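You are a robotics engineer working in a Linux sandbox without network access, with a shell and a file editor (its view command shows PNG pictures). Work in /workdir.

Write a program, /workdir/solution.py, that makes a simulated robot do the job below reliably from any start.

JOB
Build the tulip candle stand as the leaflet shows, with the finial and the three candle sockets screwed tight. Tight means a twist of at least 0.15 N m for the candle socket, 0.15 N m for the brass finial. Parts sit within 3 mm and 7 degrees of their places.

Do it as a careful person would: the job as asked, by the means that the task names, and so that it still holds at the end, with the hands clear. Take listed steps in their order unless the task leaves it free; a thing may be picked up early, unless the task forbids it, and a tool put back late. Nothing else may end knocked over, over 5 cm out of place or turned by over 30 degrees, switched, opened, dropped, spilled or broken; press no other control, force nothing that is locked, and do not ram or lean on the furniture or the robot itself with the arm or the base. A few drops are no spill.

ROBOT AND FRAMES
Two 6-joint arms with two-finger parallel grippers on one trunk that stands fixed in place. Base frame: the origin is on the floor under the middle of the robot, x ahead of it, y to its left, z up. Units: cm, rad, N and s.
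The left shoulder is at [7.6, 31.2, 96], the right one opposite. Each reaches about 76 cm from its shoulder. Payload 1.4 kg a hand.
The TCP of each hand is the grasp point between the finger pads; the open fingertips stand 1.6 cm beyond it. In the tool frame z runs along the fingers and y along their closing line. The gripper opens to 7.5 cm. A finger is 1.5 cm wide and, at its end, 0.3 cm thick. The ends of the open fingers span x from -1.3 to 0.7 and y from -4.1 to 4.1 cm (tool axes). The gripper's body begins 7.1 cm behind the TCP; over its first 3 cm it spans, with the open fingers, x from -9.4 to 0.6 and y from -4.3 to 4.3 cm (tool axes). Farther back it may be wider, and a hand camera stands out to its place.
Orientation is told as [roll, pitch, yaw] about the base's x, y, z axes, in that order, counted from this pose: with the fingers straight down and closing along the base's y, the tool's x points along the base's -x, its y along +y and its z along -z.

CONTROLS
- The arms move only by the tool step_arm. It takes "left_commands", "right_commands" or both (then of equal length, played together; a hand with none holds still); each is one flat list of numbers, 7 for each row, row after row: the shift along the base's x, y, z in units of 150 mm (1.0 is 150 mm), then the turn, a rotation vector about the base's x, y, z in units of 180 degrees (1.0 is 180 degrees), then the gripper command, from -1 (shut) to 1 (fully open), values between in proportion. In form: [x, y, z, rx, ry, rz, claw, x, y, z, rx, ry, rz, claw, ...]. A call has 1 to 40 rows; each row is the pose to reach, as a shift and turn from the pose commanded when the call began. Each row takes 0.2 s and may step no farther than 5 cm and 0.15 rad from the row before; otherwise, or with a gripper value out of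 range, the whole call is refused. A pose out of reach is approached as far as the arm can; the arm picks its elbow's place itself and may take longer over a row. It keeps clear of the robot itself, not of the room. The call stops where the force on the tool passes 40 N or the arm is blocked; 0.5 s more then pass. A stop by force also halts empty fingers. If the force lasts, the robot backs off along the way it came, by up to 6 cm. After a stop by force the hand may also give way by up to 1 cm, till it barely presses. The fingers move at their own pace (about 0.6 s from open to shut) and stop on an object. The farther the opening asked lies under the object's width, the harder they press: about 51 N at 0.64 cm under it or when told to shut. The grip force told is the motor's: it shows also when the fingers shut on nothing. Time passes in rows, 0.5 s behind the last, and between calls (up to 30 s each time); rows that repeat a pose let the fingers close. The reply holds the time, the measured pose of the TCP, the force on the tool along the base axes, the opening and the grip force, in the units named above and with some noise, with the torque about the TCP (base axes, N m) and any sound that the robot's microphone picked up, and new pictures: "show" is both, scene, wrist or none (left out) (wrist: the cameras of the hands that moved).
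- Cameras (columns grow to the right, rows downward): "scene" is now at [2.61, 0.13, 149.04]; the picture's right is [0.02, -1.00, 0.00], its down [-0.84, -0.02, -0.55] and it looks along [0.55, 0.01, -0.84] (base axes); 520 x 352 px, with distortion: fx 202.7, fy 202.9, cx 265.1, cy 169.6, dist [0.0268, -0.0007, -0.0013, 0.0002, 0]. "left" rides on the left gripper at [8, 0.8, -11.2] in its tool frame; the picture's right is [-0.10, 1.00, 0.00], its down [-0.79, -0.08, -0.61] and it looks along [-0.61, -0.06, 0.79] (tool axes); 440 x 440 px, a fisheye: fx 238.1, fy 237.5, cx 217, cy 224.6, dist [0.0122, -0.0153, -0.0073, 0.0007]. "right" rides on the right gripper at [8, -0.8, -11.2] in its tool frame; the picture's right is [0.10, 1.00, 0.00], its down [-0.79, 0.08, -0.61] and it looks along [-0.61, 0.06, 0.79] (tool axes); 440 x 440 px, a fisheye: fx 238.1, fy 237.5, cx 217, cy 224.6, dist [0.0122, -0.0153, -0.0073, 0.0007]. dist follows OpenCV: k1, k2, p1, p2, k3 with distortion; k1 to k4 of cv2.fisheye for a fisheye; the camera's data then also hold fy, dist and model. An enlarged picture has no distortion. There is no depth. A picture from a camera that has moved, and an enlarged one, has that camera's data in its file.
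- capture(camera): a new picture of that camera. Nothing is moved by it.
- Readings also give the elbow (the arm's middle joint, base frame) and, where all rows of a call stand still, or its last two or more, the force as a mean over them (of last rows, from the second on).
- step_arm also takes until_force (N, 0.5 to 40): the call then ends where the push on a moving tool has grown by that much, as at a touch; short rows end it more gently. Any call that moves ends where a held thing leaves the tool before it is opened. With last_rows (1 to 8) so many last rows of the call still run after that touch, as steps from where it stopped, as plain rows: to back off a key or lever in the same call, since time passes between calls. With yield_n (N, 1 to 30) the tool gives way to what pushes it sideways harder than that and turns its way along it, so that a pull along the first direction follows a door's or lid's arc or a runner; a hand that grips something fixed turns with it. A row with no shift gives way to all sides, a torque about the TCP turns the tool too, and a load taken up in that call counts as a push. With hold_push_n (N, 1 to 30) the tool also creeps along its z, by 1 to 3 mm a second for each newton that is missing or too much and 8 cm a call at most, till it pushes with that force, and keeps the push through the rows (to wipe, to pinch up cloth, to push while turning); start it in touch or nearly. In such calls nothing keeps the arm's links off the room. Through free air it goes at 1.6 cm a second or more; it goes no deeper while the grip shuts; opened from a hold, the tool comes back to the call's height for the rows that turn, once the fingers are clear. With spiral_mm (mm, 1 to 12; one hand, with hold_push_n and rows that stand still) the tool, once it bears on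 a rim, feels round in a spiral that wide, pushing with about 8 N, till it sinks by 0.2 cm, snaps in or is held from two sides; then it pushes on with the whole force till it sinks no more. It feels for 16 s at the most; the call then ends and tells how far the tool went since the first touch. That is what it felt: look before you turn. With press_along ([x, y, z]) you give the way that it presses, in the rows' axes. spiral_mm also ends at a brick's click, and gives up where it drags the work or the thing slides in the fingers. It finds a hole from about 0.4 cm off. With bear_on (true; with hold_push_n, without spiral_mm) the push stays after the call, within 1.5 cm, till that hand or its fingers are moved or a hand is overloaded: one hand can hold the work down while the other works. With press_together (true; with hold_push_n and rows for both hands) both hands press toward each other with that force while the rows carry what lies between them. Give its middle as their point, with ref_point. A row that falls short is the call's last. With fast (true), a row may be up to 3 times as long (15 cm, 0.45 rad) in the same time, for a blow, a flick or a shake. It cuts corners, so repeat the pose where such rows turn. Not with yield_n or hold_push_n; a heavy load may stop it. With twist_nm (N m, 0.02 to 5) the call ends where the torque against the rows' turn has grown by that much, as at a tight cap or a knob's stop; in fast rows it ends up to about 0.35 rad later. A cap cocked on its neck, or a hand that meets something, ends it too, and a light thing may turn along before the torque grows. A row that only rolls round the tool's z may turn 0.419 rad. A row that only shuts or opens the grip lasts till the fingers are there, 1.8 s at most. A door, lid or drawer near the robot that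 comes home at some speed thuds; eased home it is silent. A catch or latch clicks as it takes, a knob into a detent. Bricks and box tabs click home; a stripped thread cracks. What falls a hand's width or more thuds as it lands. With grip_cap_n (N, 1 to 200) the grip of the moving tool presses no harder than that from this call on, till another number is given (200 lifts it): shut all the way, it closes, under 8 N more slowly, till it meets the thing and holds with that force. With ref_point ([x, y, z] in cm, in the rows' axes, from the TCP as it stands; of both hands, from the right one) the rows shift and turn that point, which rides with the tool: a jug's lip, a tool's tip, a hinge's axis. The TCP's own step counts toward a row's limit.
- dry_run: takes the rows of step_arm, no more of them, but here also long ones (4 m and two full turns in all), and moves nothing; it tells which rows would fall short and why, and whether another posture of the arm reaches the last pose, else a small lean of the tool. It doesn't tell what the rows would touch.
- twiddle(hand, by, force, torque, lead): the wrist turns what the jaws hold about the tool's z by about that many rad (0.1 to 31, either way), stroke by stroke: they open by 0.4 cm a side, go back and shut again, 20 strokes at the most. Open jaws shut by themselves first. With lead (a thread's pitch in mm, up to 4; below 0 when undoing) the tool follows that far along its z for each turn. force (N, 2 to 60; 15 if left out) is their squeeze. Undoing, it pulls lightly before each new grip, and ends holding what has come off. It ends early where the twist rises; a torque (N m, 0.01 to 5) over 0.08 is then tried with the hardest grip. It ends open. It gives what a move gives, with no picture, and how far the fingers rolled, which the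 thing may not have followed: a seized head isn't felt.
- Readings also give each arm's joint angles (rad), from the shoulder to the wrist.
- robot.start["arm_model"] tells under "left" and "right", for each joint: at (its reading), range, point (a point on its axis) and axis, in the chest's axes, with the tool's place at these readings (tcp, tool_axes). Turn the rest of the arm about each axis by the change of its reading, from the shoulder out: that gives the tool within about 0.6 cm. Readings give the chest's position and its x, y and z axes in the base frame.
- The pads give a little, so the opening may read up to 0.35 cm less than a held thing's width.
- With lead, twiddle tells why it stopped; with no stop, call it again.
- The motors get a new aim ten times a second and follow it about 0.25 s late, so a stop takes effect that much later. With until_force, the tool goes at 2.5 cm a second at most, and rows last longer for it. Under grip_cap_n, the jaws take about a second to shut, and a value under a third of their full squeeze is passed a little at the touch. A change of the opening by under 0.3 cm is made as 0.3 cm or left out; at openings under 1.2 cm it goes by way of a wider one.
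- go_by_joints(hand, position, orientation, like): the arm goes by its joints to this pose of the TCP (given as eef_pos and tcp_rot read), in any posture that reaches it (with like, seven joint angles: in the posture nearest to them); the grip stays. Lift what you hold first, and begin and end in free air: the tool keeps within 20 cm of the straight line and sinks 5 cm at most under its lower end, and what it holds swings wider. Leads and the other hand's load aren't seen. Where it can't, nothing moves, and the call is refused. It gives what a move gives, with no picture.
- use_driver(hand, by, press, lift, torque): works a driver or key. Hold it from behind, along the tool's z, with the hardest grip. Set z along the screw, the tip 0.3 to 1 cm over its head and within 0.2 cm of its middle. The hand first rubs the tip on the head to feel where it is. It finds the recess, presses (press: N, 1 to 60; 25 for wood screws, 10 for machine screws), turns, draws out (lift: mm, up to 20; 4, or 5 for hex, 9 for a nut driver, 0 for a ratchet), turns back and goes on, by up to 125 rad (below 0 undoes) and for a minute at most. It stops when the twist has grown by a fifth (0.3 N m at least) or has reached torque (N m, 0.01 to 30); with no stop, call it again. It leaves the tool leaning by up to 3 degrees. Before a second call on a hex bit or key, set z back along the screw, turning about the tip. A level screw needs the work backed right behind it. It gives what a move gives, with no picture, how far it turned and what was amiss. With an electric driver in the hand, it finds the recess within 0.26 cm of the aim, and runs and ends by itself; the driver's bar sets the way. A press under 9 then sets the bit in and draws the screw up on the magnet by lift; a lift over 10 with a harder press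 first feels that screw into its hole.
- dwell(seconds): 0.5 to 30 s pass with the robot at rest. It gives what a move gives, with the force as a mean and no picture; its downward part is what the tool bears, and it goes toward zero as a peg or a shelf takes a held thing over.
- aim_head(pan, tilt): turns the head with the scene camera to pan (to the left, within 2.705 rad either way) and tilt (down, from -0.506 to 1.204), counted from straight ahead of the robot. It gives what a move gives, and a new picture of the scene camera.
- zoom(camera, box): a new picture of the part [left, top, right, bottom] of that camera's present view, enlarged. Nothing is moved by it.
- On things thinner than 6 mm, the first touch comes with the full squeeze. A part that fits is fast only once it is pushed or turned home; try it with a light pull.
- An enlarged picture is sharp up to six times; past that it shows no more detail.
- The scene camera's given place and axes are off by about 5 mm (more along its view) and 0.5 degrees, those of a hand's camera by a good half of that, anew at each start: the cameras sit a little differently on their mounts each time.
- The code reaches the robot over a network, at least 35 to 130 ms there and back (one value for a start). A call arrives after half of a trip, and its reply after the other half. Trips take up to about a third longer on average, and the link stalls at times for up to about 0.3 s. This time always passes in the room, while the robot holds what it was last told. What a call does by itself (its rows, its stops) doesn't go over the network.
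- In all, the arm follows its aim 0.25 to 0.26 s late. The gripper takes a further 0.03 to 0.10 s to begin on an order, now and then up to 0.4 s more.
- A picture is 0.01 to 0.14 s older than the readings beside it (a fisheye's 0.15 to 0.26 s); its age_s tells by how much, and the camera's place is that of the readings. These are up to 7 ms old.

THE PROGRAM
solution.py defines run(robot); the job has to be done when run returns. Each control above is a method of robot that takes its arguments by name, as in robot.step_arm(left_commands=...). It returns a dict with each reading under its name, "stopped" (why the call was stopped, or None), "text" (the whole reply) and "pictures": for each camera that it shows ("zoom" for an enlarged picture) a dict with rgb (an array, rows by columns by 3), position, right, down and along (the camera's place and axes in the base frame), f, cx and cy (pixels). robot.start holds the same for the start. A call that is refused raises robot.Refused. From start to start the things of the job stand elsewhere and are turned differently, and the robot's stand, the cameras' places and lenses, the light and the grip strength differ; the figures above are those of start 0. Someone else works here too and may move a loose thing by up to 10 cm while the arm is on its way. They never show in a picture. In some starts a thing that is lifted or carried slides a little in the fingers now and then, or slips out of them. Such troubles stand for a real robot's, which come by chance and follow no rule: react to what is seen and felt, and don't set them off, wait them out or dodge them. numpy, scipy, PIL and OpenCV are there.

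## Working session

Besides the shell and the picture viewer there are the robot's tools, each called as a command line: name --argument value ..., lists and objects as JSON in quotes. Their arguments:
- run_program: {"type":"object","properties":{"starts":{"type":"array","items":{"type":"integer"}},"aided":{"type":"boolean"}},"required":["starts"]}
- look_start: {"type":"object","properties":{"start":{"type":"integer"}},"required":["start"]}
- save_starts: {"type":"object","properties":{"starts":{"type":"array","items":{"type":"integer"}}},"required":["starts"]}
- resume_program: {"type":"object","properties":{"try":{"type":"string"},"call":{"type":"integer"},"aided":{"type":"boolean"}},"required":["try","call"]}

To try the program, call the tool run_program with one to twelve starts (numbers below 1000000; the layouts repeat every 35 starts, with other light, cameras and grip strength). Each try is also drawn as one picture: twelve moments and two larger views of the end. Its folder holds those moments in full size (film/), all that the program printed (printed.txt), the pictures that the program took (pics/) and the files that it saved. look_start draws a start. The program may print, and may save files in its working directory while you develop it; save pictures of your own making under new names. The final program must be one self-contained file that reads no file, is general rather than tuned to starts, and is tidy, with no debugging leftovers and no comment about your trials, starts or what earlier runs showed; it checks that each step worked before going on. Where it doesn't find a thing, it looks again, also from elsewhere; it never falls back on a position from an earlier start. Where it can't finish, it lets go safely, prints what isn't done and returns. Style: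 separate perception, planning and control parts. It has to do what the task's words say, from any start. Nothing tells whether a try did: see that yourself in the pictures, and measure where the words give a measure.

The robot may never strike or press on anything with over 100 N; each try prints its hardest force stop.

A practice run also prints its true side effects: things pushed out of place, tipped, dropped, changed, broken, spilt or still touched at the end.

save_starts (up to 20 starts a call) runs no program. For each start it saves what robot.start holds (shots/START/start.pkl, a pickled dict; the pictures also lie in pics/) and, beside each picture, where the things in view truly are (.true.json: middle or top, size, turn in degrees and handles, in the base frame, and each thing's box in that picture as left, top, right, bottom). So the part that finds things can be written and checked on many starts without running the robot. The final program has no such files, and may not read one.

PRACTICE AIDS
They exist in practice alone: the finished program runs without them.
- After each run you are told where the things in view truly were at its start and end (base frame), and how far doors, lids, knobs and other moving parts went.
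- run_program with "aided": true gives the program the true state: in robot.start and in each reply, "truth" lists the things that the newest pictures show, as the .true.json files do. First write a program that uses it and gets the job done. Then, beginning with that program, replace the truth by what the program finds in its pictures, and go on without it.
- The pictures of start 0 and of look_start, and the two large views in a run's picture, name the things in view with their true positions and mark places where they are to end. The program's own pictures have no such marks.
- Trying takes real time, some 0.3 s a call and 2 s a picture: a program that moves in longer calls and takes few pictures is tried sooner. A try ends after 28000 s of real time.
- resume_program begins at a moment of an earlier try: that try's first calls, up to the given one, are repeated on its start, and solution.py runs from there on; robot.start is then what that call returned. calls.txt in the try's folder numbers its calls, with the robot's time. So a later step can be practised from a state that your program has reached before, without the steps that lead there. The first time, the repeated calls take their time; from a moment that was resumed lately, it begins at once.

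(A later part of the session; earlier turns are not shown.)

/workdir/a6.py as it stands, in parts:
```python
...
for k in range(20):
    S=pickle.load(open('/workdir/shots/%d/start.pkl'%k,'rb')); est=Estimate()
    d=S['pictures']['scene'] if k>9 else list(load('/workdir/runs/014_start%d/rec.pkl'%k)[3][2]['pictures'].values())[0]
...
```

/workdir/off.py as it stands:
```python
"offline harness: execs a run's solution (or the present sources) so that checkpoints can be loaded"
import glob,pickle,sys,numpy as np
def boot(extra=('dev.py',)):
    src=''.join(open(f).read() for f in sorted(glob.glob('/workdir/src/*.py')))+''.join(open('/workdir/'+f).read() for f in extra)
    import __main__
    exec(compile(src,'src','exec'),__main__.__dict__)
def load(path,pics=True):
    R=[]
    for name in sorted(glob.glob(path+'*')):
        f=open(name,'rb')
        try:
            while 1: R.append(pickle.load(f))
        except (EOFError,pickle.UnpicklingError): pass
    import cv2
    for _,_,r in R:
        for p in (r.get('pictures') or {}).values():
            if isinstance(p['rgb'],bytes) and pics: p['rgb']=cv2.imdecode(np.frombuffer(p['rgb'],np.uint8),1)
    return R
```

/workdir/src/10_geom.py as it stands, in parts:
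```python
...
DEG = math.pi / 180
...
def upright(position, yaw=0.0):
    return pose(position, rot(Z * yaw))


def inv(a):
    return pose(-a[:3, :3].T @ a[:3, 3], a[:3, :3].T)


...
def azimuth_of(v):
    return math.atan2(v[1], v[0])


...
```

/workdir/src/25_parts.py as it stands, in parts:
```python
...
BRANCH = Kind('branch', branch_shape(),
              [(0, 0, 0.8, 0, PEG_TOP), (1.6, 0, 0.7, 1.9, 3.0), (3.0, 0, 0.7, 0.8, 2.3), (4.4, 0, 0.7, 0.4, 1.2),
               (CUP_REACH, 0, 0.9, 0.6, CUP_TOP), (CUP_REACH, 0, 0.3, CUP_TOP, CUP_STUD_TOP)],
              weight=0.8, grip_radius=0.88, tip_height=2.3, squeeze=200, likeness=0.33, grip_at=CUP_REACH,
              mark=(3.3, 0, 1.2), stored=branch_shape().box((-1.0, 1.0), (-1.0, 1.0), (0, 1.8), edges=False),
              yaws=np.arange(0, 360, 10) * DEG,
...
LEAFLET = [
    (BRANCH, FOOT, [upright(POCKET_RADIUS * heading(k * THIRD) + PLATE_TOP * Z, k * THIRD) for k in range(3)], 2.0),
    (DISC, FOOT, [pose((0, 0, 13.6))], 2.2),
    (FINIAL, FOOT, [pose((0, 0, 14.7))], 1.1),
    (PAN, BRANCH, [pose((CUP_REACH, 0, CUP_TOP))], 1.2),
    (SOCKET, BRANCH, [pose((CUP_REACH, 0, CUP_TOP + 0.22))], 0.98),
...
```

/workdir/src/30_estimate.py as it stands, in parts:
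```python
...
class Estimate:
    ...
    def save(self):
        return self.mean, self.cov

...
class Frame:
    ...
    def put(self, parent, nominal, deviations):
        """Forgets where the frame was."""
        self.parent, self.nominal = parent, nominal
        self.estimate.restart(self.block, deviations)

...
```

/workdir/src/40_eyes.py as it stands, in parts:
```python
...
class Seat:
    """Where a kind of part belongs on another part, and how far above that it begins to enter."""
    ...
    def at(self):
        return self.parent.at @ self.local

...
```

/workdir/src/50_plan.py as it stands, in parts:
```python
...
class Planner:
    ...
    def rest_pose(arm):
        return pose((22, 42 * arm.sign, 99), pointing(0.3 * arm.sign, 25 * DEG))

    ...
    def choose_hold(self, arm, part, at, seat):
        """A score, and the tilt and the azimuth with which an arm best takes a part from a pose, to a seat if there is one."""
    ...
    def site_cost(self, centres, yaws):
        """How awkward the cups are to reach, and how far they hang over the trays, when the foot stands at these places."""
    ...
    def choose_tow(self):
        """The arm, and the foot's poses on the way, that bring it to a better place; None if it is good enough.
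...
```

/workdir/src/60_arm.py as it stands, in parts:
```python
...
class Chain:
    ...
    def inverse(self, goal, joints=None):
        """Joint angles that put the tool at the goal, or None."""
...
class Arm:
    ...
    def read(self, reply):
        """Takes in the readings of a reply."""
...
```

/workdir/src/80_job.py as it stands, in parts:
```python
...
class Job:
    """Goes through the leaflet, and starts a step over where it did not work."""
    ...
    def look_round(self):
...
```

```bash
cd /workdir && cat src/40_eyes.py | sed -n 1,200p; cat runs/033_start216/pics/004_zoom.json; cat runs/033_start216/pics/003_scene.json
```

```text
# =====================================================================================
# Perception: looking at the parts
# =====================================================================================

CLEAR = 0.33


class Part(Frame):
    """A part of the stand. Its parent is the table, the hand that holds it or the part that it sits on."""

    def __init__(self, kind, table):
        super().__init__(table, np.eye(4), np.zeros(6), kind.stored)
        self.kind, self.seat, self.rest, self.rivals = kind, None, np.eye(4), []

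    @property
    def yaw(self):
        """The azimuth that tells how the part is turned; a round part that stands has none."""
        return azimuth_of(self.at[:3, 2]) if is_lying(self.at) else azimuth_of(self.at[:3, 0]) * (not self.kind.round)

    @property
    def middle(self):
        return apply(self.at, self.kind.middle)

    @property
    def upended(self):
        return self.shape is self.kind.upended

    def slips(self, amounts):
        """Twists of the held part, from rows of how far it slides along the pads, swings between them and spins."""
        axes = self.local[:3, :3]
        grip = axes @ self.kind.grip_point
        turns = np.outer(amounts[:, 2], Y) + np.outer(amounts[:, 3] * (not self.kind.round), axes[:, 2])
        return np.c_[amounts[:, :2] @ (X, Z) + grip - Rotation.from_rotvec(turns).apply(grip), turns]

    def big_slips(self, count=7000):
        """Many twists by which the held part may have slipped, from small to large; half of them slide far down."""
        random = np.random.default_rng(0)
        twists = self.slips(random.laplace(size=(count, 4)) * (0.25, 0.25, 5 * DEG, 6 * DEG))
        slides = random.uniform(0, self.kind.height - self.kind.tip_height, count // 2)
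        twists[::2, :3] -= np.outer(slides, self.parent.at[2, :3])
        return twists

    def allow_slip(self, shift, angle):
        """Lets the held part have slipped a little."""
        twists = self.slips(np.diag([shift, shift, angle, angle]))
        self.loosen(np.r_[0, 0.01, 0, np.array([0.3, 0.1, 0.3]) * DEG])
        self.estimate.cov[self.block, self.block] += twists.T @ twists

    @property
    def skew(self):
        """By how much a mounted branch is turned in its pocket."""
        return self.seat.miss(self)[5]

    def centre_in_hand(self):
        """Takes into account that the pads hold the gripped axis midway between them and along their faces."""
        for _ in range(2):
            local = self.local
            reach, axis = local[:3, :3] @ self.kind.grip_point, local[:3, 2]
            rows = np.zeros((2, len(self.estimate.mean)))
            rows[0, self.block] = lever(reach)[1] / 0.025
            rows[1, self.block] = np.r_[0, 0, 0, np.cross(axis, Y)] / (0.7 * DEG)
            self.estimate.correct(np.array([(local[1, 3] + reach[1]) / 0.025, axis[1] / (0.7 * DEG)]), rows)


class Seat:
    """Where a kind of part belongs on another part, and how far above that it begins to enter."""

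    def __init__(self, kind, parent, local, entry):
        self.kind, self.parent, self.local, self.entry = kind, parent, local, entry
        self.part, self.done = None, False

    @property
    def at(self):
        return self.parent.at @ self.local

    def miss(self, part):
        """The twist by which a part is off this seat, in the seat's axes; a round part has no turn to be off by."""
        relative = inv(self.at) @ part.at
        turn = turn_between(Z, relative[:3, 2]) if part.kind.round else relative[:3, :3]
        return np.r_[relative[:3, 3], rotvec(turn)]

    def holds(self, part):
        """Whether a part is seen to sit here."""
        miss = self.miss(part)
        return np.hypot(*miss[:2]) < 0.32 and -0.5 < miss[2] < 0.28 and np.linalg.norm(miss[3:]) < 6 * DEG

    def fill(self, part):
        if part is not None:
            part.seat = self
        elif self.part is not None:
            self.part.seat, self.done = None, False
        self.part = part


class Doubt:
    """A note that a part was not seen where and as it had seemed to be."""

    def __init__(self, part):
        self.kind, self.at = part.kind, part.at

    def concerns(self, thing):
        """Whether a part or a match is of that kind, and rests in that place and in that way."""
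        alike = self.kind is thing.kind and is_lying(self.at) == is_lying(thing.at)
        return alike and np.linalg.norm((self.at - thing.at)[:2, 3]) < 1.5


class Eyes:
    """The cameras, and what has been seen with them."""

    def __init__(self, link, estimate, arms):
        self.link, self.estimate, self.arms = link, estimate, arms
        self.table = Frame(Anchor(estimate), upright((0, 0, 74.0)), spread(0, 0.02, 0.4, 0))
        self.lens = link.robot.start['pictures']['scene']
        self.camera = Frame(Anchor(estimate, camera_pose(self.lens)), np.eye(4), spread(0.6, 0.7, 0.9))
        self.parts, self.holders, self.doubts, self.background = [], [], [], []
        self.lost = [Part(kind, self.table) for kinds in LOOK_ALIKES for kind in kinds for _ in range(kind.count)]
        self.foot, self.overview, self.layout = self.lost[0], None, None

    @property
    def level(self):
        return self.table.at[2, 3]

    @property
    def stand(self):
        """The foot and what is mounted on it."""
        return [part for part in self.parts if part is self.foot or part.seat]

    @property
    def loose(self):
        return [part for part in self.parts if part.parent is self.table and part is not self.foot]

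    def near(self, point, radius):
        """The parts at rest that reach into a ball."""
        return [part for part in self.parts
                if part.parent not in self.arms and np.linalg.norm(part.middle - point) < radius + part.kind.size]

    def picture(self, arm, data):
        if not arm:
            self.camera.parent.at = camera_pose(data)
        return Picture(data, (arm or self).camera)

    def whole(self, arm):
        """A picture by an arm's camera or, with None, by the head's."""
        name = arm.side if arm else 'scene'
        return self.picture(arm, self.link.call('capture', camera=name)['pictures'][name])

    def zoom(self, arm, centre, radius):
        """An enlarged picture round a point."""
        owner = arm or self
        whole = Lens(owner.lens, owner.camera)
        pixel = whole.project(centre)[0]
        half = max(radius * whole.focal[0] / np.linalg.norm(centre - owner.camera.at[:3, 3]), whole.size[1] / 12)
        half = np.minimum(half * whole.size / whole.size[1], whole.size / 2)
        pixel = np.clip(pixel, half, whole.size - half)
        box = [int(round(v)) for v in (*(pixel - half), *(pixel + half))]
        return self.picture(arm, self.link.call('zoom', camera=arm.side if arm else 'scene', box=box)['pictures']['zoom'])

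    def fit(self, pictures, bodies):
        """Fits bodies to pictures: first all that is at rest as a whole, then the hands, their loads and the rest one by one."""
        riding = [body for body in bodies if body in self.arms or body.parent in self.arms]
        resting = [body for body in bodies if body not in riding]
        groups = [resting] + [[body] for body in riding + resting * (len(resting) > 1)]
        return Fit(self.estimate, pictures, bodies, [*self.arms, *self.parts]).run(groups)

    def look(self, arms, centre, radius):
        """Takes a picture round a point with the arm at work, and one with an arm that watches, and fits what is there.

        Where the watcher's picture does not fit, its pose is sought more widely; if that fails too it is left out.
        """
        bodies = [arms[0], *filter(None, [arms[0].held]), *self.near(centre, radius)]
        pictures = [self.zoom(arm, centre, radius) for arm in arms]
        for doubt in (0, 0.5) * (len(arms) - 1):
            arms[1].loosen(doubt)
            fit = self.fit(pictures, bodies)
            if fit.support(bodies[1:], pictures[1:]) > CLEAR:
                return fit
            fit.undo()
        return self.fit(pictures[:1], bodies)

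    def overlook(self, arm, parts):
        """Fits parts to all that an arm's camera sees; if they fit badly it tries a new picture, as the arm may have swung."""
        fit = self.fit([self.whole(arm)], [arm, *parts])
        if parts and fit.support(parts) < 0.44:
            fit.undo()
            arm.loosen(0.3)
            fit = self.fit([self.whole(arm)], [arm, *parts])
        return fit

    def turn_head(self, pan, tilt):
        self.overview = self.picture(None, self.link.call('aim_head', pan=pan, tilt=tilt)['pictures']['scene'])
        self.background = []

    def map_trays(self):
        """Maps the trays, and tells whether both are in view."""
        outlines = Layout.floors(self.overview, self.level)
        if len(outlines) == 2:
            self.layout = Layout(outlines)
        return len(outlines) == 2

{"position": [2.73, 0.01, 148.73], "right": [0.0014, -1.0, 0.0], "down": [-0.8408, -0.0012, -0.5413], "along": [0.5413, 0.0008, -0.8408], "f": 782.1, "cx": 371.6, "cy": 209.3, "age_s": 0.022}{"position": [2.73, 0.01, 148.73], "right": [0.0015, -1.0, 0.0], "down": [-0.8408, -0.0013, -0.5413], "along": [0.5413, 0.0008, -0.8408], "f": 226.1, "cx": 265.1, "cy": 169.6, "fy": 226.4, "dist": [0.0268, -0.0007, -0.0013, 0.0002, 0], "model": "radial", "age_s": 0.035}
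```

```bash
cd /workdir && sed -n 200,366p src/40_eyes.py; cat src/30_estimate.py; cat dev.py
```

```text
    def table_pictures(self):
        """The head's pictures of the middle of the table and of the trays."""
        return [self.zoom(None, np.r_[place, self.level + 3], 20) for place in self.layout.places]

    def remember(self):
        """Notes how the table looks while all is in order, so that a part that falls later shows as a change."""
        if not self.lost and all(lean_of(part.at) < 6 * DEG and not part.upended for part in self.loose):
            self.background = self.table_pictures()

    def lose(self, part):
        """Gives up what is known of a part's place."""
        if part.seat:
            part.seat.fill(None)
        self.parts.remove(part)
        self.lost.append(part)

    def doubt(self, part):
        self.doubts.append(Doubt(part))

    def doubted(self, thing):
        """How many doubts there are about a part or a match."""
        return sum(doubt.concerns(thing) for doubt in self.doubts)

    def trust(self, match):
        return match.score * 0.6 ** self.doubted(match)

    def adopt(self, part, match):
        """Takes a lost part to rest on the table or a tray, where the line of sight to a match comes down."""
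        at, camera = match.at, match.camera
        if part is self.foot:
            at = at @ upright((0, 0, 0), THIRD * round(wrap(part.yaw - azimuth_of(at[:3, 0])) / THIRD))
        sight = at[:3, 3] - camera.at[:3, 3]
        keep = np.diag([1.0, 1, 0, 0, 0, 1])
        keep[:2, 2] = -sight[:2] / sight[2]
        part.put(camera, inv(camera.at) @ at, np.zeros(6))
        part.attach(self.table, match.spread(), keep)
        part.nominal[2, 3] = self.layout.ground(at[:3, 3]) + match.rest[2, 3]
        part.rest, part.shape = match.rest, match.shape
        self.lost.remove(part)
        self.parts.append(part)

    def find(self, views, kinds):
        """Gives the lost parts of some look-alike kinds those free places that, all in all, match them best.

        Each view is a picture, and a mask of where in it a part may have fallen.
        """
        lost, matches, places = [part for part in self.lost if part.kind in kinds], [], []
        for kind, (picture, stirred) in product(dict.fromkeys(part.kind for part in lost), views):
            free, ground = uncovered(picture, self.parts), (self.layout, self.level)
            matches += search(picture, free, kind, kind.rests, kind.stored, *ground)
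            matches += search(picture, free * stirred, kind, kind.rests + kind.falls, kind.shape, *ground, 0.15)
            if kind.upended:
                matches += search(picture, free * stirred, kind, kind.rests, kind.upended, *ground, 0.1)
        for match in sorted(matches, key=self.trust, reverse=True):
            if all(gap_between(match, other) > (-0.3 if other.kind in kinds else -2.5) for other in self.loose):
                place = next((place for place in places if gap_between(match, place[0]) < -0.3), None)
                (places if place is None else place).append([match] if place is None else match)
        options = [[[match for match in place if match.kind is part.kind] for place in places] for part in lost]
        scores = np.array([[self.trust(rivals[0]) if rivals else 0 for rivals in row] for row in options])
        for i, j in zip(*linear_sum_assignment(scores.reshape(len(lost), len(places)), maximize=True)):
            if rivals := options[i][j]:
                self.adopt(lost[i], rivals[0])
                standing = {match.shape: match for match in reversed(rivals) if not is_lying(match.at)}
                doubtful = self.background and lost[i] is not self.foot
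                lost[i].rivals = distinct([*standing.values(), *rivals], 8) if doubtful else []

    def search_all(self, views):
        """Searches views by one camera for the lost parts, and keeps those whose edges bear them out."""
        known = list(self.parts)
        for kinds in LOOK_ALIKES:
            self.find(views, kinds)
        found = [part for part in self.parts if part not in known]
        fit = self.fit([picture for picture, _ in views], found)
        for part in found:
            if fit.support([part]) < (0.2 if part.rivals else CLEAR):
                self.doubt(part)
                self.lose(part)

    def search_with(self, arm):
        """Searches all that an arm's camera sees."""
        picture = self.whole(arm)
        tint = sum(picture.tints[name] for name in {part.kind.tint for part in self.lost})
        self.search_all([(picture, cv2.blur(tint, (5, 5)) > cv2.blur(tint, (41, 41)) + 0.15)])

    def examine(self, part, pictures):
        """Settles in which of the ways that it seemed to a part rests, flat or propped up, from close pictures."""
        before, trials = self.estimate.save(), []
        for match, propped in product(part.rivals, (False, True)):
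            self.estimate.restore(before)
            part.put(self.table, inv(self.table.at) @ match.at, match.spread(propped))
            part.shape = match.shape
            support = self.fit(pictures, [part]).support([part])
            trials.append((support - 0.05 * propped, match, part.nominal, self.estimate.save()))
        support, match, part.nominal, state = max(trials, key=lambda trial: trial[0])
        self.estimate.restore(state if support > CLEAR else before)
        part.rest, part.shape, part.rivals = match.rest, match.shape, []
        if support <= CLEAR:
            self.doubt(part)
            self.lose(part)
        elif support > 0.5:
            self.doubts = [doubt for doubt in self.doubts if not doubt.concerns(part)]

    def find_stand(self, picture):
        """Finds the stand again, which may have been pushed or turned; a bare foot that does not show is given up."""
        before, nominal, trials = self.estimate.save(), self.foot.nominal, []
        for turn in sorted(range(-56, 57, 8), key=abs):
            self.estimate.restore(before)
            self.foot.nominal = nominal @ upright((0, 0, 0), turn * DEG)
            self.foot.loosen(spread(4, 0, 0, 3))
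            trials.append((self.fit([picture], self.stand).support(self.stand), self.foot.nominal, self.estimate.save()))
            if trials[-1][0] > 0.52:
                break
        support, self.foot.nominal, state = max(trials, key=lambda trial: trial[0])
        self.estimate.restore(state)
        if support < CLEAR:
            self.foot.nominal = nominal
            self.estimate.restore(before)
            if self.stand == [self.foot]:
                self.lose(self.foot)

    def survey(self):
        """Finds the stand and all loose parts with the head's camera.

        A part is kept if it is seen where it was: the more reason there is to think that it has moved, the more clearly.
        """
        pictures = self.table_pictures()
        changes = [picture.changes(earlier) for picture, earlier in zip(pictures, self.background or pictures)]
        if self.foot in self.parts:
            self.find_stand(pictures[0])
        fit = self.fit(pictures, self.loose)
        for part in self.loose:
            shown = np.array([1 - uncovered(picture, [part]) for picture in pictures])
            reasons = self.doubted(part) + int(np.sum(shown * changes) > 0.2 * np.sum(shown))
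            if reasons > 1 or fit.support([part]) < (0.15, 0.45)[reasons]:
                self.lose(part)
        self.search_all([(picture, cv2.dilate(change, np.ones((9, 9), np.uint8))) for picture, change in zip(pictures, changes)])
        self.background = self.background or pictures

    def check_round(self, arm, point):
        """Makes sure, with an arm's camera, that the loose parts round a point are still where they were."""
        parts = [part for part in self.near(point, 14) if part in self.loose]
        fit = self.overlook(arm, parts)
        sightings = [fit.sighting(fit.pictures[0], part) for part in parts if not self.doubted(part)]
        gone = [s.body for s in sightings if len(s) > 0.3 * s.wanted and s.support() < 0.24]
        for part in gone:
            self.doubt(part)
        if gone:
            fit.undo()
            raise Trouble('the %s is not where it was' % gone[0].kind)
        if fit.support(parts) < CLEAR:
            fit.undo()
            raise Trouble('the parts round the %s hand are not seen clearly' % arm.side)

    def look_over(self):
        """Fits the whole stand to a picture by the head; its branches may have turned in their pockets."""
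        self.foot.loosen(spread(0.5, 0, 0, 1.5))
        for part in self.stand:
            if part.kind is BRANCH:
                part.loosen(spread(0.005, 0.05, 0.005, 3))
        height = max(part.at[2, 3] + part.kind.height for part in self.stand) - self.level
        return self.fit([self.zoom(None, self.foot.at[:3, 3] + 0.7 * height * Z, 0.66 * height)], self.stand)

    def missing(self):
        """The glasses of the stand that the head's camera does not see on it."""
        fit = self.look_over()
        return [part for part in self.stand if part.kind is GLASS and fit.support([part]) < CLEAR]

# =====================================================================================
# Perception: one joint estimate of where the cameras, the hands and the parts are
# =====================================================================================

def spread(shift, lean, height=None, yaw=None):
    """Standard deviations of a pose, from centimetres and degrees."""
    return np.array([shift, shift, shift if height is None else height,
                     lean * DEG, lean * DEG, (lean if yaw is None else yaw) * DEG])


class Estimate:
    """A Gaussian over all the small corrections that the frames need."""

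    def __init__(self):
        self.mean, self.cov = np.zeros(0), np.zeros((0, 0))

    def add(self, deviations):
        block = slice(len(self.mean), len(self.mean) + len(deviations))
        self.mean = np.r_[self.mean, np.zeros(len(deviations))]
        self.cov = block_diag(self.cov, np.diag(np.square(deviations)))
        return block

    def restart(self, block, deviations, rows=None, value=0):
        """Gives a block a value: as a new unknown, or as one that follows from the others by rows."""
        change = np.eye(len(self.mean))
        change[block] = 0 if rows is None else rows
        self.cov = change @ self.cov @ change.T
        self.mean = self.mean.copy()
        self.mean[block] = value
        self.loosen(block, deviations)

    def loosen(self, block, deviations):
        self.cov = self.cov.copy()
        self.cov[block, block] += np.diag(np.square(deviations))

    def save(self):
        return self.mean, self.cov

    def restore(self, saved):
        self.mean, self.cov = saved

    def correct(self, errors, rows, prior=None):
        """One Gauss-Newton step that brings weighted errors, with their slopes, to terms with a prior."""
        mean, cov = prior or self.save()
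        information = rows.T @ rows
        pull = information @ (self.mean - mean) - rows.T @ errors
        cov = np.linalg.solve(np.eye(len(mean)) + cov @ information, cov)
        self.cov = (cov + cov.T) / 2
        self.mean = mean + self.cov @ pull


class Anchor:
    """A pose that is taken as given."""

    def __init__(self, estimate, at=None, shape=None):
        self.estimate, self.shape = estimate, shape
        self.at = np.eye(4) if at is None else at

    def slope(self):
        return np.zeros((6, len(self.estimate.mean)))


class Frame:
    """An uncertain pose relative to a parent; with a shape it is a body."""

    def __init__(self, parent, nominal, deviations, shape=None):
        self.estimate, self.parent, self.nominal, self.shape = parent.estimate, parent, nominal, shape
        self.block = self.estimate.add(deviations)

    @property
    def local(self):
        return nudged(self.nominal, self.estimate.mean[self.block])

    @property
    def at(self):
        return self.parent.at @ self.local

    def slope(self):
        """How the frame's twist, in the base's axes, depends on the estimate."""
        above = self.parent.at
        rows = lever(above[:3, :3] @ self.local[:3, 3]) @ self.parent.slope()
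        rows[:, self.block] += both(above[:3, :3])
        return rows

    def seen_from(self, other):
        """The pose in another frame, and its slope in that frame's axes."""
        here, there = self.at, other.at
        return inv(there) @ here, both(there[:3, :3].T) @ (self.slope() - lever(here[:3, 3] - there[:3, 3]) @ other.slope())

    def doubt(self, other):
        """Standard deviations of the pose in another frame."""
        rows = self.seen_from(other)[1]
        return np.sqrt(np.maximum(np.sum(rows @ self.estimate.cov * rows, axis=1), 0))

    def put(self, parent, nominal, deviations):
        """Forgets where the frame was."""
        self.parent, self.nominal = parent, nominal
        self.estimate.restart(self.block, deviations)

    def attach(self, parent, deviations, keep=np.eye(6)):
        """Lets the frame ride on another parent from where it is now; keep maps the doubt that it takes along."""
        nominal, rows = self.seen_from(parent)
        self.parent, self.nominal = parent, nominal
        self.estimate.restart(self.block, deviations, keep @ rows)

    def loosen(self, deviations):
        self.estimate.loosen(self.block, deviations)

# ---------------------------------------------------------------- development hooks
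import pickle, time, os, traceback, sys
from PIL import Image
np.set_printoptions(precision=2, suppress=True, linewidth=200)
MM = np.array([10, 10, 10, 1 / DEG, 1 / DEG, 1 / DEG])
REC = []; SHOT = [0]; TAG = ['']
def packed(r):
    if not r.get('pictures'): return r
    return dict(r, pictures={k: dict(p, rgb=cv2.imencode('.png', np.ascontiguousarray(p['rgb']))[1].tobytes()) for k, p in r['pictures'].items()})
def watch(s, r):
    for line in r.get('text', '').splitlines():
        if any(w in line.lower() for w in ('sound', 'heard', 'crack', 'thud', 'click')): print('   [call %d: %s]' % (s.n, line[:150]))
class Recorder:
    def __init__(s, robot):
        s.r = robot; s.start = robot.start; s.Refused = robot.Refused; s.n = 0; s.clock = robot.start['clock']; s.last = robot.start; s.truth = {}
        s.f = open('rec.pkl', 'wb'); pickle.dump(('start', {}, robot.start), s.f)
    def __getattr__(s, name):
        def call(**kw):
            if s.n > LIMIT: raise KeyboardInterrupt('call limit')
            r = getattr(s.r, name)(**kw); s.n += 1; s.last = r; s.clock = r.get('clock', s.clock)
            if s.f.tell() > 30e6: s.f.close(); s.f = open('rec.pkl.%05d' % s.n, 'wb')
            pickle.dump((name, kw, packed(r)), s.f); s.f.flush(); watch(s, r)
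            if r.get('truth'): s.truth = {i: t for i, t in enumerate(list(r['truth']) + list(s.truth.values())[:16])}
            if any('out of reach' in k for k in r): print('   [call %d fell short]' % s.n)
            if r.get('stopped'): print('   [call %d stopped: %s]' % (s.n, r['stopped']))
            return r
        return call
def overlay(fit, pic, scale=1.0):
    im = cv2.resize(pic.rgb, None, fx=scale, fy=scale, interpolation=cv2.INTER_CUBIC)
    for b in fit.bodies:
        s = fit.sighting(pic, b, 300)
        col = (0, 255, 255) if isinstance(b, Arm) else (255, 0, 255) if isinstance(b.parent, Arm) else (0, 255, 0)
        for u in s.pixels:
            cv2.circle(im, tuple(int(round(16 * x)) for x in (u + 0.5) * scale - 0.5), 14, col, -1, cv2.LINE_AA, 4)
    return im[::-1, ::-1] if pic.camera.at[2, 1] > 0 else im
def name_of(b): return b.side if isinstance(b, Arm) else b.kind.name.split()[-1] if hasattr(b, 'kind') else 'holder'
_run = Eyes.fit
def report(fit, t0=None):
    if not fit.bodies or QUIET[0]: return fit
    TAG[0] = '>'.join([f.name for f in traceback.extract_stack() if f.name in TRACED][-2:]) + TAG[0][-6:] * TAG[0].endswith(' retry') * (t0 == 1)
    SHOT[0] += 1; text = []; now = fit.estimate.save(); cam = fit.pictures[0].camera
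    fit.estimate.restore(fit.prior); before = [inv(cam.at) @ b.at for b in fit.bodies]; fit.estimate.restore(now)
    for b, p in zip(fit.bodies, before):
        sups = [(lambda s: '%.2f/%d' % (s.support(), len(s)))(fit.sighting(pic, b)) for pic in fit.pictures]
        if any(not x.endswith('/0') for x in sups):
            text.append('%s %s d%.1f' % (name_of(b), ','.join(sups), 10 * np.linalg.norm((inv(cam.at) @ b.at)[:3, 3] - p[:3, 3])))
    print('  #%d %s: %s' % (SHOT[0], TAG[0], '; '.join(text[:18 if any(w in TAG[0] for w in ('missing', 'survey', 'check_round')) else 5])))
    ims = [np.ascontiguousarray(overlay(fit, p)) for p in fit.pictures]
    h = max(i.shape[0] for i in ims)
    im = np.hstack([np.pad(i, ((0, h - i.shape[0]), (0, 0), (0, 0))) for i in ims])
    cv2.putText(im, '%d %s' % (SHOT[0], TAG[0]), (4, 18), 0, 0.6, (255, 255, 0), 2)
    Image.fromarray(im).save('f%03d.jpg' % SHOT[0], quality=88)
    return fit
Eyes.fit = lambda *a, **k: report(_run(*a, **k))
_retry = Fit.retry
def retry_logged(fit, *a, **k):
    TAG[0] += ' retry'; return report(_retry(fit, *a, **k), 1)
Fit.retry = retry_logged
def things(reply):
    t = reply.get('truth', [])
    return t
class _P(pickle.Pickler):
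    def persistent_id(s, o):
        if isinstance(o, Recorder): return 'robot'
        if isinstance(o, (type, Kind, Shape)):
            for k, v in globals().items():
                if v is o and (k.isupper() or isinstance(o, type)): return 'g:' + k if not (isinstance(o, type) and o.__module__ != __name__) else None
            if isinstance(o, Shape):
                for k, v in globals().items():
                    if isinstance(v, Kind) and v.shape is o: return 's:' + k
                    if isinstance(v, Kind) and v.stored is o: return 't:' + k
        return None
def _pic_state(p): return {k: v for k, v in p.__dict__.items() if k not in ('slope', 'maps', 'tints')}
def _pic_set(p, d):
    p.__dict__.update(d); p.maps = {}
    tone = cv2.GaussianBlur(np.sqrt(p.rgb.astype(np.float32) + 12), (0, 0), 0.9)
    p.slope = [cv2.Sobel(tone, cv2.CV_32F, *order, ksize=3) / 8 for order in ((1, 0), (0, 1))]
Picture.__getstate__, Picture.__setstate__ = _pic_state, _pic_set
def checkpoint(job, name):
    with open('ck_%s.pkl' % name, 'wb') as f: _P(f).dump((job, SHOT[0], job.robot.n, job.robot.clock))
    print('== checkpoint %s at call %d' % (name, job.robot.n))
def restore(robot, path):
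    class U(pickle.Unpickler):
        def persistent_load(s, p):
            return robot if p == 'robot' else globals()[p[2:]] if p[0] == 'g' else globals()[p[2:]].shape if p[0] == 's' else globals()[p[2:]].stored
    job, SHOT[0], robot.n, _ = U(open(path, 'rb')).load()
    if not hasattr(job.arms[0], 'proven'):
        job.eyes.doubts = []
        for arm in job.arms: arm.approve(); arm.shapes = {}
    return job

TRACED = 'straighten review_thread find_stand survey need calibrate approach pick line_up poise feed lower check_seated screw tow missing search_with examine check_round'.split()
JOB = [None]
def traced(cls, name, after):
    inner = getattr(cls, name)
    def outer(self, *a, **k):
        out = inner(self, *a, **k); text = after(self, out, *a, **k)
        if text: print('   ', name, text)
        return out
    setattr(cls, name, outer)
def F(v): return np.array2string(np.asarray(v, float), precision=1, suppress_small=True, separator=' ')
traced(Hands, 'inspect', lambda s, out, part, seat, r: 'miss %s sd %s' % (F(seat.miss(part) * MM), F(part.doubt(seat.parent)[:3] * 10)))
traced(Hands, 'align', lambda s, out, arm, seat, *a: F(seat.miss(arm.held) * MM))
traced(Hands, 'clasp', lambda s, out, arm, kind, sq: 'w %.2f sq %d' % (arm.width, sq) if not (kind.screws and sq == kind.squeeze and arm.held is None and kind in [p.kind for p in s.eyes.stand]) else '')
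traced(Hands, 'turn', lambda s, out, arm, seat, angle: '%s %d deg T %s f %s w %.2f az %d' % (out, angle / DEG, arm.torque, F(arm.force), arm.width, attitude(arm.at)[0] / DEG))
traced(Hands, 'clasp', lambda *a: TW.clear())
traced(Hands, 'tighten', lambda s, out, arm, seat, angle: '%s T %s w %.2f miss %.1f' % ('TIGHT' if out is None else 'free', TW, arm.width, 10 * seat.miss(seat.part)[2]))
TW = []
traced(Arm, 'follow', lambda s, out, *a, **k: TW.append(round(float(s.torque[2]), 2)))
traced(Hands, 'start_thread', lambda s, out, arm, seat: '%s miss %s f %s' % (out, F(seat.miss(arm.held) * MM), F(arm.force)))
traced(Planner, 'choose_fetch', lambda s, out, *a: out and '%s at %s tilt %d az %d' % (out[0].side, F(out[1].at[:3, 3]), out[2] / DEG + .5, out[3] / DEG))
traced(Planner, 'choose_tow', lambda s, out, *a: out and '%s %s' % (out[0].side, [(F(p[:2, 3]), round(azimuth_of(p[:3, 0]) / DEG)) for p in out[2][::6]]))
traced(Planner, 'choose_stroke', lambda s, out, arm, seat: out[1] and '%s tilt %d angle %d' % (arm.side, out[1] / DEG + .5, out[3] / DEG + .5))
traced(Eyes, 'adopt', lambda s, out, part, m: bool(s.background) and '%s %s lean %d yaw %d score %.2f' % (part.kind, F(m.at[:3, 3]), lean_of(m.at) / DEG, part.yaw / DEG, m.score))
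def nearest_truth(part):
    ts = [t for t in JOB[0].robot.truth.values() if part.kind.name.split()[-1] in t['name']]
    t = min(ts, key=lambda t: np.linalg.norm(np.array(t['centre'][:2]) - part.middle[:2]), default=None)
    return t and (t['centre'], t.get('tilt'), t.get('yaw'))
QUIET = [False]
_examine = Eyes.examine
def examine_logged(s, part, pictures):
    QUIET[0] = True
    try: _examine(s, part, pictures)
    finally: QUIET[0] = False
    report(Fit(s.estimate, pictures, [part], [*s.arms, *s.parts]))
    print('    examined', part.kind, 'OK' if part in s.parts else 'REJECTED', F(part.middle), 'lean %d yaw %d' % (lean_of(part.at) / DEG, part.yaw / DEG), nearest_truth(part))
Eyes.examine = examine_logged
traced(Eyes, 'survey', lambda s, out: 'lost %s foot %s' % ([p.kind for p in s.lost], F(s.foot.at[:3, 3])))
traced(Arm, 'move', lambda s, out, *a, **k: any(f.name == 'feed' for f in traceback.extract_stack()[-5:-2]) and s.held and min((F(t.miss(s.held)[:3] * 10) for t in JOB[0].seats[BRANCH] if np.linalg.norm(t.miss(s.held)[:2]) < 1), default=''))
def true_skews(job):
    T = job.robot.last.get('truth') or []; foot = [t for t in T if 'foot' in t['name']]; bs = [t for t in T if t['name'] == 'brass branch']
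    if not (foot and bs): return ''
    tr = [min(bs, key=lambda t: np.linalg.norm(np.array(t['centre']) - s.part.middle)) for s in job.seats[BRANCH]]
    return 'truth %s foot %s %s' % ([round((t['yaw'] - foot[0]['yaw'] - 30) % 120 - 60) for t in tr], foot[0]['centre'][:2], foot[0]['yaw'])
traced(Eyes, 'look_over', lambda s, out: 'skew %s foot %s %.1f %s' % (F([t.part.skew / DEG for t in JOB[0].seats[BRANCH]]), np.round(s.foot.at[:2, 3], 2), s.foot.yaw / DEG, true_skews(JOB[0])))
NUDGE = []
traced(Arm, 'follow', lambda s, out, *a, **k: NUDGE.append((s.at[:3, 3], s.force)))
traced(Hands, 'clasp', lambda s, out, arm, *a: (NUDGE.clear(), NUDGE.append((arm.at[:3, 3], arm.force)))[0])
def nudge_text(s, out, arm, seat, skew, beyond):
    y = seat.parent.seat.at[:3, 1]
    return "%.1f+%.1f %s branch %d az %d moved %s force %s" % (abs(skew) * 66, beyond * 10, arm.side, JOB[0].seats[BRANCH].index(seat.parent.seat), wrap(attitude(arm.at)[0] - azimuth_of(seat.parent.at[:3, 0])) / DEG,
        F([10 * y @ (p - NUDGE[0][0]) for p, f in NUDGE[1:-1]]), F([y @ f for p, f in NUDGE[1:-1]]))
traced(Hands, 'straighten', nudge_text)
_insist = Job.insist; COUNT = [0]
def insist(job, step, *a):
    name = step.__name__ if step.__name__ != 'mount' else '%s%d' % (a[0].kind.name.split()[-1], sum(s.done for s in job.seats[a[0].kind]) + 1)
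    if step.__name__ == 'mount': checkpoint(job, name)
    print('STEP', name, 'clock %.0f' % job.robot.clock, F(a[0].at[:3, 3]) if step.__name__ == 'mount' else ''); sys.stdout.flush()
    if STOP_AT and name == STOP_AT: raise Trouble('dev stop')
    return _insist(job, step, *a)
Job.insist = insist
STOP_AT = None; LIMIT = 1700
_prepare = Job.prepare
Job.prepare = lambda job: None if job.seats else _prepare(job)
def run(robot):
    robot = Recorder(robot); real = sys.stdout; sys.stdout = open('log.txt', 'w', buffering=1)
    try:
        if robot.start['clock'] > 0: job = restore(robot, open('/workdir/resume.txt').read().strip())
        else: job = Job(robot); job.robot = robot
        JOB[0] = job; print('first call', robot.n)
        try: job.build()
        except Trouble as trouble: print('Giving up:', trouble)
        job.finish(); print('clock', robot.clock)
    except BaseException: traceback.print_exc(file=sys.stdout)
    sys.stdout.close(); sys.stdout = real; step = ''; shown = 0
    lines = open('log.txt').read().splitlines()
    for line in lines:
        if line.startswith('STEP'): step = line.split()[1]
        if line.startswith(('Trouble', 'Giving')) and shown < 12: print(step, line[:100]); shown += 1
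    print('\n'.join(l[:150] for l in (lines[-6:] if any('Traceback' in l for l in lines) else lines[-2:])))
```

```bash
cd /workdir && cat > a60.py <<'EOF'
"state of a try rebuilt from its first pictures: why is there no hold?"
from off import *; boot(())
import json,time
from PIL import Image
def pic(path):
    d=json.load(open(path+'.json')); d['rgb']=np.array(Image.open(path+'.png').convert('RGB')); return d
class Fake:
    Refused=ValueError
    def __init__(s,run,start):
        s.start=pickle.load(open('/workdir/shots/%d/start.pkl'%start,'rb')); s.p=sorted(f[:-4] for f in glob.glob('/workdir/runs/%s/pics/*.png'%run) if '/000_' not in f)
    def go_by_joints(s,**k): return {}
    def aim_head(s,**k): return {'pictures':{'scene':pic(s.p.pop(0))}}
    def zoom(s,**k): return {'pictures':{'zoom':pic(s.p.pop(0))}}
def make(run,start):
    job=Job(Fake(run,start)); job.look_round()
    for a in job.arms: a.joints=a.aim=a.chain.inverse(job.plan.rest_pose(a)); a.cached=(None,None)
    return job
if __name__=='__main__':
    np.set_printoptions(precision=2,suppress=True,linewidth=200)
    job=make('033_start216',216); eyes,plan=job.eyes,job.plan
    print('lost',[p.kind for p in eyes.lost])
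    for p in eyes.parts: print(p.kind,p.at[:3,3],round(p.yaw/DEG))
    t=plan.choose_tow(); print(t[0].side,t[1]/DEG,[(p[:2,3],round(azimuth_of(p[:3,0])/DEG)) for p in t[2][::6]])
    foot=eyes.foot; foot.put(eyes.table,inv(eyes.table.at)@upright((42.7,6.7,eyes.level),-13*DEG),np.zeros(6))
    print('site',plan.site_cost(foot.at[None,:2,3],np.array([foot.yaw])), plan.choose_tow())
    seats=[Seat(BRANCH,foot,pl,2.0) for pl in LEAFLET[0][2]]
    br=[p for p in eyes.parts if p.kind is BRANCH]
    for s in seats:
        print('seat',round(azimuth_of(s.at[:3,0])/DEG))
        for b in br:
            print('   ',b.at[:2,3],round(b.yaw/DEG),[(a.side,)+tuple(None if v is None else round(float(v)/k,2) for v,k in zip(plan.choose_hold(a,b,b.at,s),(1,DEG,DEG))) for a in job.arms])
EOF
time python3 a60.py
```

```text
lost [locking disc, candle, candle]
foot [53.42 16.06 73.73] 19
glass [ 50.62 -25.9   74.31] 0
glass [ 59.26 -25.79  74.31] 0
glass [ 41.93 -26.01  74.31] 0
branch [60.67 51.8  74.32] -89
branch [82.84  3.85 73.71] -154
branch [52.06 52.37 74.32] -93
wax pan [ 41.76 -16.59  74.31] 0
wax pan [ 50.46 -16.5   74.31] 0
wax pan [ 59.14 -16.37  74.32] 0
candle socket [41.71 -8.92 74.32] 0
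candle socket [59.04 -8.69 74.31] 0
candle socket [50.37 -8.8  74.31] 0
finial [45.23 33.65 74.31] 0
candle [42.52 40.38 74.32] 0
right 45.0 [(array([53.42, 16.06]), -101), (array([51.48, 16.81]), -122), (array([44.14,  4.89]), -122), (array([43.06,  5.75]), -136)]
site [231.88] None
seat -13
    [60.67 51.8 ] -89 [('left', 0.98, 45.0, -40.0), ('right', -inf, None, None)]
    [82.84  3.85] -154 [('left', -inf, None, None), ('right', -inf, None, None)]
    [52.06 52.37] -93 [('left', 1.47, 30.0, -60.0), ('right', -inf, None, None)]
seat 107
    [60.67 51.8 ] -89 [('left', 1.26, 35.0, 70.0), ('right', -inf, None, None)]
    [82.84  3.85] -154 [('left', -inf, None, None), ('right', -inf, None, None)]
    [52.06 52.37] -93 [('left', 1.58, 30.0, 80.0), ('right', -inf, None, None)]
seat -133
    [60.67 51.8 ] -89 [('left', 1.99, 30.0, 10.0), ('right', -inf, None, None)]
    [82.84  3.85] -154 [('left', -inf, None, None), ('right', -inf, None, None)]
    [52.06 52.37] -93 [('left', 1.98, 30.0, 10.0), ('right', -inf, None, None)]
real	1m19.628s
user	1m20.855s
sys	0m0.305s
```

```bash
cd /workdir && python3 - <<'EOF'
s=open('a60.py').read()
s=s.replace("""    job=Job(Fake(run,start)); job.look_round()
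    for a in job.arms: a.joints=a.aim=a.chain.inverse(job.plan.rest_pose(a)); a.cached=(None,None)
""","""    job=Job(Fake(run,start))
    for a in job.arms: a.joints=a.aim=a.chain.inverse(job.plan.rest_pose(a)); a.cached=(None,None)
    job.look_round()
""")
open('a60.py','w').write(s)
EOF
time python3 a60.py; cat src/37_find.py
```

```text
lost []
foot [53.32 15.9  73.73] 19
glass [ 50.58 -26.04  74.32] 0
glass [ 59.22 -25.93  74.31] 0
glass [ 41.9  -26.17  74.32] 0
branch [60.57 51.51 74.32] -94
branch [82.73  3.67 73.72] -154
branch [51.93 52.1  74.32] -94
wax pan [ 41.71 -16.74  74.32] 0
wax pan [ 50.4  -16.65  74.32] 0
wax pan [ 59.08 -16.52  74.32] 0
locking disc [53.64 32.89 74.32] 0
candle socket [41.65 -9.06 74.32] 0
candle socket [58.97 -8.84 74.32] 0
candle socket [50.3  -8.95 74.32] 0
finial [45.12 33.45 74.32] 0
candle [51.03 39.55 74.32] 0
candle [59.64 38.98 74.32] 0
candle [42.41 40.16 74.32] 0
right 45.0 [(array([53.32, 15.9 ]), -101), (array([51.38, 16.64]), -122), (array([44.05,  4.72]), -122), (array([42.96,  5.58]), -136)]
site [231.88] None
seat -13
    [60.57 51.51] -94 [('left', 0.92, 45.0, -50.0), ('right', -inf, None, None)]
    [82.73  3.67] -154 [('left', -inf, None, None), ('right', -inf, None, None)]
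    [51.93 52.1 ] -94 [('left', 1.45, 30.0, -60.0), ('right', -inf, None, None)]
seat 107
    [60.57 51.51] -94 [('left', 1.53, 30.0, 60.0), ('right', -inf, None, None)]
    [82.73  3.67] -154 [('left', -inf, None, None), ('right', -inf, None, None)]
    [51.93 52.1 ] -94 [('left', 1.58, 30.0, 80.0), ('right', -inf, None, None)]
seat -133
    [60.57 51.51] -94 [('left', 1.98, 30.0, 10.0), ('right', -inf, None, None)]
    [82.73  3.67] -154 [('left', -inf, None, None), ('right', -inf, None, None)]
    [51.93 52.1 ] -94 [('left', 1.98, 30.0, 10.0), ('right', -inf, None, None)]

# =====================================================================================
# Perception: the table, and the search for parts on it
# =====================================================================================

class Layout:
    """A map of the trays, and of the stretch of table that they span."""

    CELL, CORNER, SIZE = 0.5, np.array([10.0, -80.0]), (160, 320)

    def __init__(self, outlines):
        self.outlines = sorted(outlines, key=lambda corners: -corners[:, 1].mean())
        self.trays = [corners.mean(axis=0) for corners in self.outlines]
        self.places = [np.mean(self.trays, axis=0), *self.trays]
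        self.bounds = ConvexHull(np.vstack(outlines)).equations

    @classmethod
    def floors(cls, picture, level):
        """The corners of the two largest patches in a picture that look like the floors of trays."""
        cells = np.stack(np.meshgrid(*map(np.arange, cls.SIZE), indexing='ij'), axis=2).reshape(-1, 2)
        pixels = picture.project(np.c_[cls.CORNER + cls.CELL * cells, np.full(len(cells), level + 1.0)])
        grey = (Picture.sample(picture.tints['tray'], pixels.reshape(*cls.SIZE, 2)) > 0.6).astype(np.uint8)
        grey = cv2.morphologyEx(grey, cv2.MORPH_OPEN, np.ones((2, 2), np.uint8))
        patches = cv2.findContours(grey, cv2.RETR_EXTERNAL, cv2.CHAIN_APPROX_SIMPLE)[0]
        boxes = [cv2.minAreaRect(patch) for patch in sorted(patches, key=cv2.contourArea, reverse=True)]
        floors = [cls.CORNER + cls.CELL * cv2.boxPoints(box)[:, ::-1] for box in boxes
                  if 18 < min(box[1]) * cls.CELL and max(box[1]) * cls.CELL < 42]
        return [corners for corners in floors if 28 < corners[:, 0].mean() < 66][:2]

    def on_tray(self, points):
        """How far points lie within the crest of a tray's rim; outside of it that is below zero."""
        gaps = []
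        for middle, corners in zip(self.trays, self.outlines):
            sides = np.diff(corners[:3], axis=0)
            halves = (np.linalg.norm(sides, axis=1) + RIM_WIDTH) / 2
            gaps.append(box_gaps(np.abs((points[..., :2] - middle) @ unit(sides).T) - halves))
        return -np.minimum(*gaps)

    def within(self, points):
        """How far points lie within the stretch that the trays span."""
        return -np.max(points[..., :2] @ self.bounds[:, :2].T + self.bounds[:, 2], axis=-1)

    def ground(self, points):
        """How high above the table a thing stands at these points."""
        return TRAY_FLOOR * ramp(self.on_tray(points), -1.0, 1.0)

    def room(self, points):
        """How far these points are from the trays and from where the table may end."""
        return np.minimum(-self.on_tray(points), self.within(points) + 2.7)


class Match:
    """A place where a picture seems to show a part of some kind in one of its ways to rest."""

    def __init__(self, camera, kind, shape, rest, place, score):
        self.camera, self.kind, self.shape, self.score = camera, kind, shape, score
        self.rest, self.at = rest, shifted(rest, place)

    def spread(self, propped=False):
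        """How far the part may be from there, if it rests flat or else is propped up on something."""
        lying = is_lying(self.at)
        yaw = 0.1 if self.kind.round and not lying else 6
        return spread(0.7, 12, 0.8, 1.5 * yaw) if propped else spread(0.5, 2 if lying else 0.2, 0.1 if lying else 0.03, yaw)

    def differs(self, other):
        marks = np.array([(0, 0, 0), (0, 0, self.kind.height), self.kind.grip_point])
        return self.shape is not other.shape or np.abs(apply(self.at, marks) - apply(other.at, marks)).max() > 0.9


def gap_between(one, other):
    """How far apart two parts or matches are, seen from above."""
    one, other = (thing.kind.cylinders(thing.at) for thing in (one, other))
    return np.min(cdist(one[:, :2], other[:, :2]) - one[:, 3:4] - other[:, 3])


def uncovered(picture, parts):
    """The pixels that none of these parts takes up."""
    mask = np.ones(picture.size[::-1], np.uint8)
    rim = np.array([heading(k * math.pi / 6) for k in range(12)])
    for part in parts:
        for x, y, radius, low, high in part.kind.bulk:
            corners = np.vstack([(x, y, z) + (radius + 0.25) * rim for z in (low, high + 0.25)])
            pixels = picture.project(apply(part.at, corners))
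            if picture.inside(pixels, -100).all():
                cv2.fillConvexPoly(mask, cv2.convexHull(np.round(pixels).astype(np.int32)), 0)
    return mask


def distinct(matches, count):
    """The first few matches that differ from each other."""
    chosen = []
    for match in matches:
        if len(chosen) < count and all(match.differs(other) for other in chosen):
            chosen.append(match)
    return chosen


def search(picture, mask, kind, rests, shape, layout, level, bonus=0.0):
    """The places on the table where a kind, resting in one of some ways, fits the edges and tints in a mask of a picture."""
    tint = cv2.blur(picture.tints[kind.tint], (5, 5)) * mask
    rows, columns = np.nonzero(tint[::2, ::2] > 0.3)
    seeds, eye = 2.0 * np.c_[columns, rows], picture.camera.at[:3, 3]
    found = []
    for rest in rests if len(seeds) else ():
        mark = apply(rest, kind.mark)
        spots = picture.on_level(seeds, level + TRAY_FLOOR + mark[2])
        spots = picture.on_level(seeds, level + layout.ground(spots - mark)[:, None] + mark[2])
        usable = np.flatnonzero((layout.within(spots - mark) > -14) & picture.inside(seeds))
        cells = np.floor(spots[usable, :2] / (0.11 * (eye[2] - level))).astype(int) @ (1000, 1)
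        for cell in np.unique(cells):
            members = usable[cells == cell]
            centre = spots[members].mean(axis=0)
            sighting = Sighting(picture, Anchor(None, shifted(rest, centre - mark), shape), [], 50)
            if len(members) < 4 or sighting.framed < 0.9 * sighting.wanted or sighting.outline.sum() < 8:
                continue
            shifts = seeds[members] - picture.project(centre)
            scores = sighting.edge_scores(sighting.pixels + shifts[:, None], 2) + 0.5 * sighting.contrast(kind.tint, shifts)
            found += [Match(picture.camera, kind, shape, rest, spots[members[i]] - mark, scores[i] + bonus)
                      for i in np.argsort(-scores)[:12:3] if scores[i] > kind.likeness * (1 - 2 * bonus)]
    return found
real	0m50.282s
user	0m51.775s
sys	0m0.249s
```

```bash
cd /workdir && python3 -c "
from PIL import Image
ims=[Image.open('runs/033_start216/pics/%s_zoom.png'%n).convert('RGB') for n in ('004','005','006')]
import glob
last=sorted(glob.glob('runs/033_start216/pics/*zoom.png'))[-3:]
print(last,[i.size for i in ims])
ims+= [Image.open(f).convert('RGB') for f in last]
w,h=ims[0].size
o=Image.new('RGB',(3*w,2*h))
for k,i in enumerate(ims): o.paste(i,((k%3)*w,(k//3)*h))
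o.save('v216.png')
"
```

```text
['runs/033_start216/pics/250_zoom.png', 'runs/033_start216/pics/251_zoom.png', 'runs/033_start216/pics/252_zoom.png'] [(520, 353), (520, 353), (520, 353)]
```

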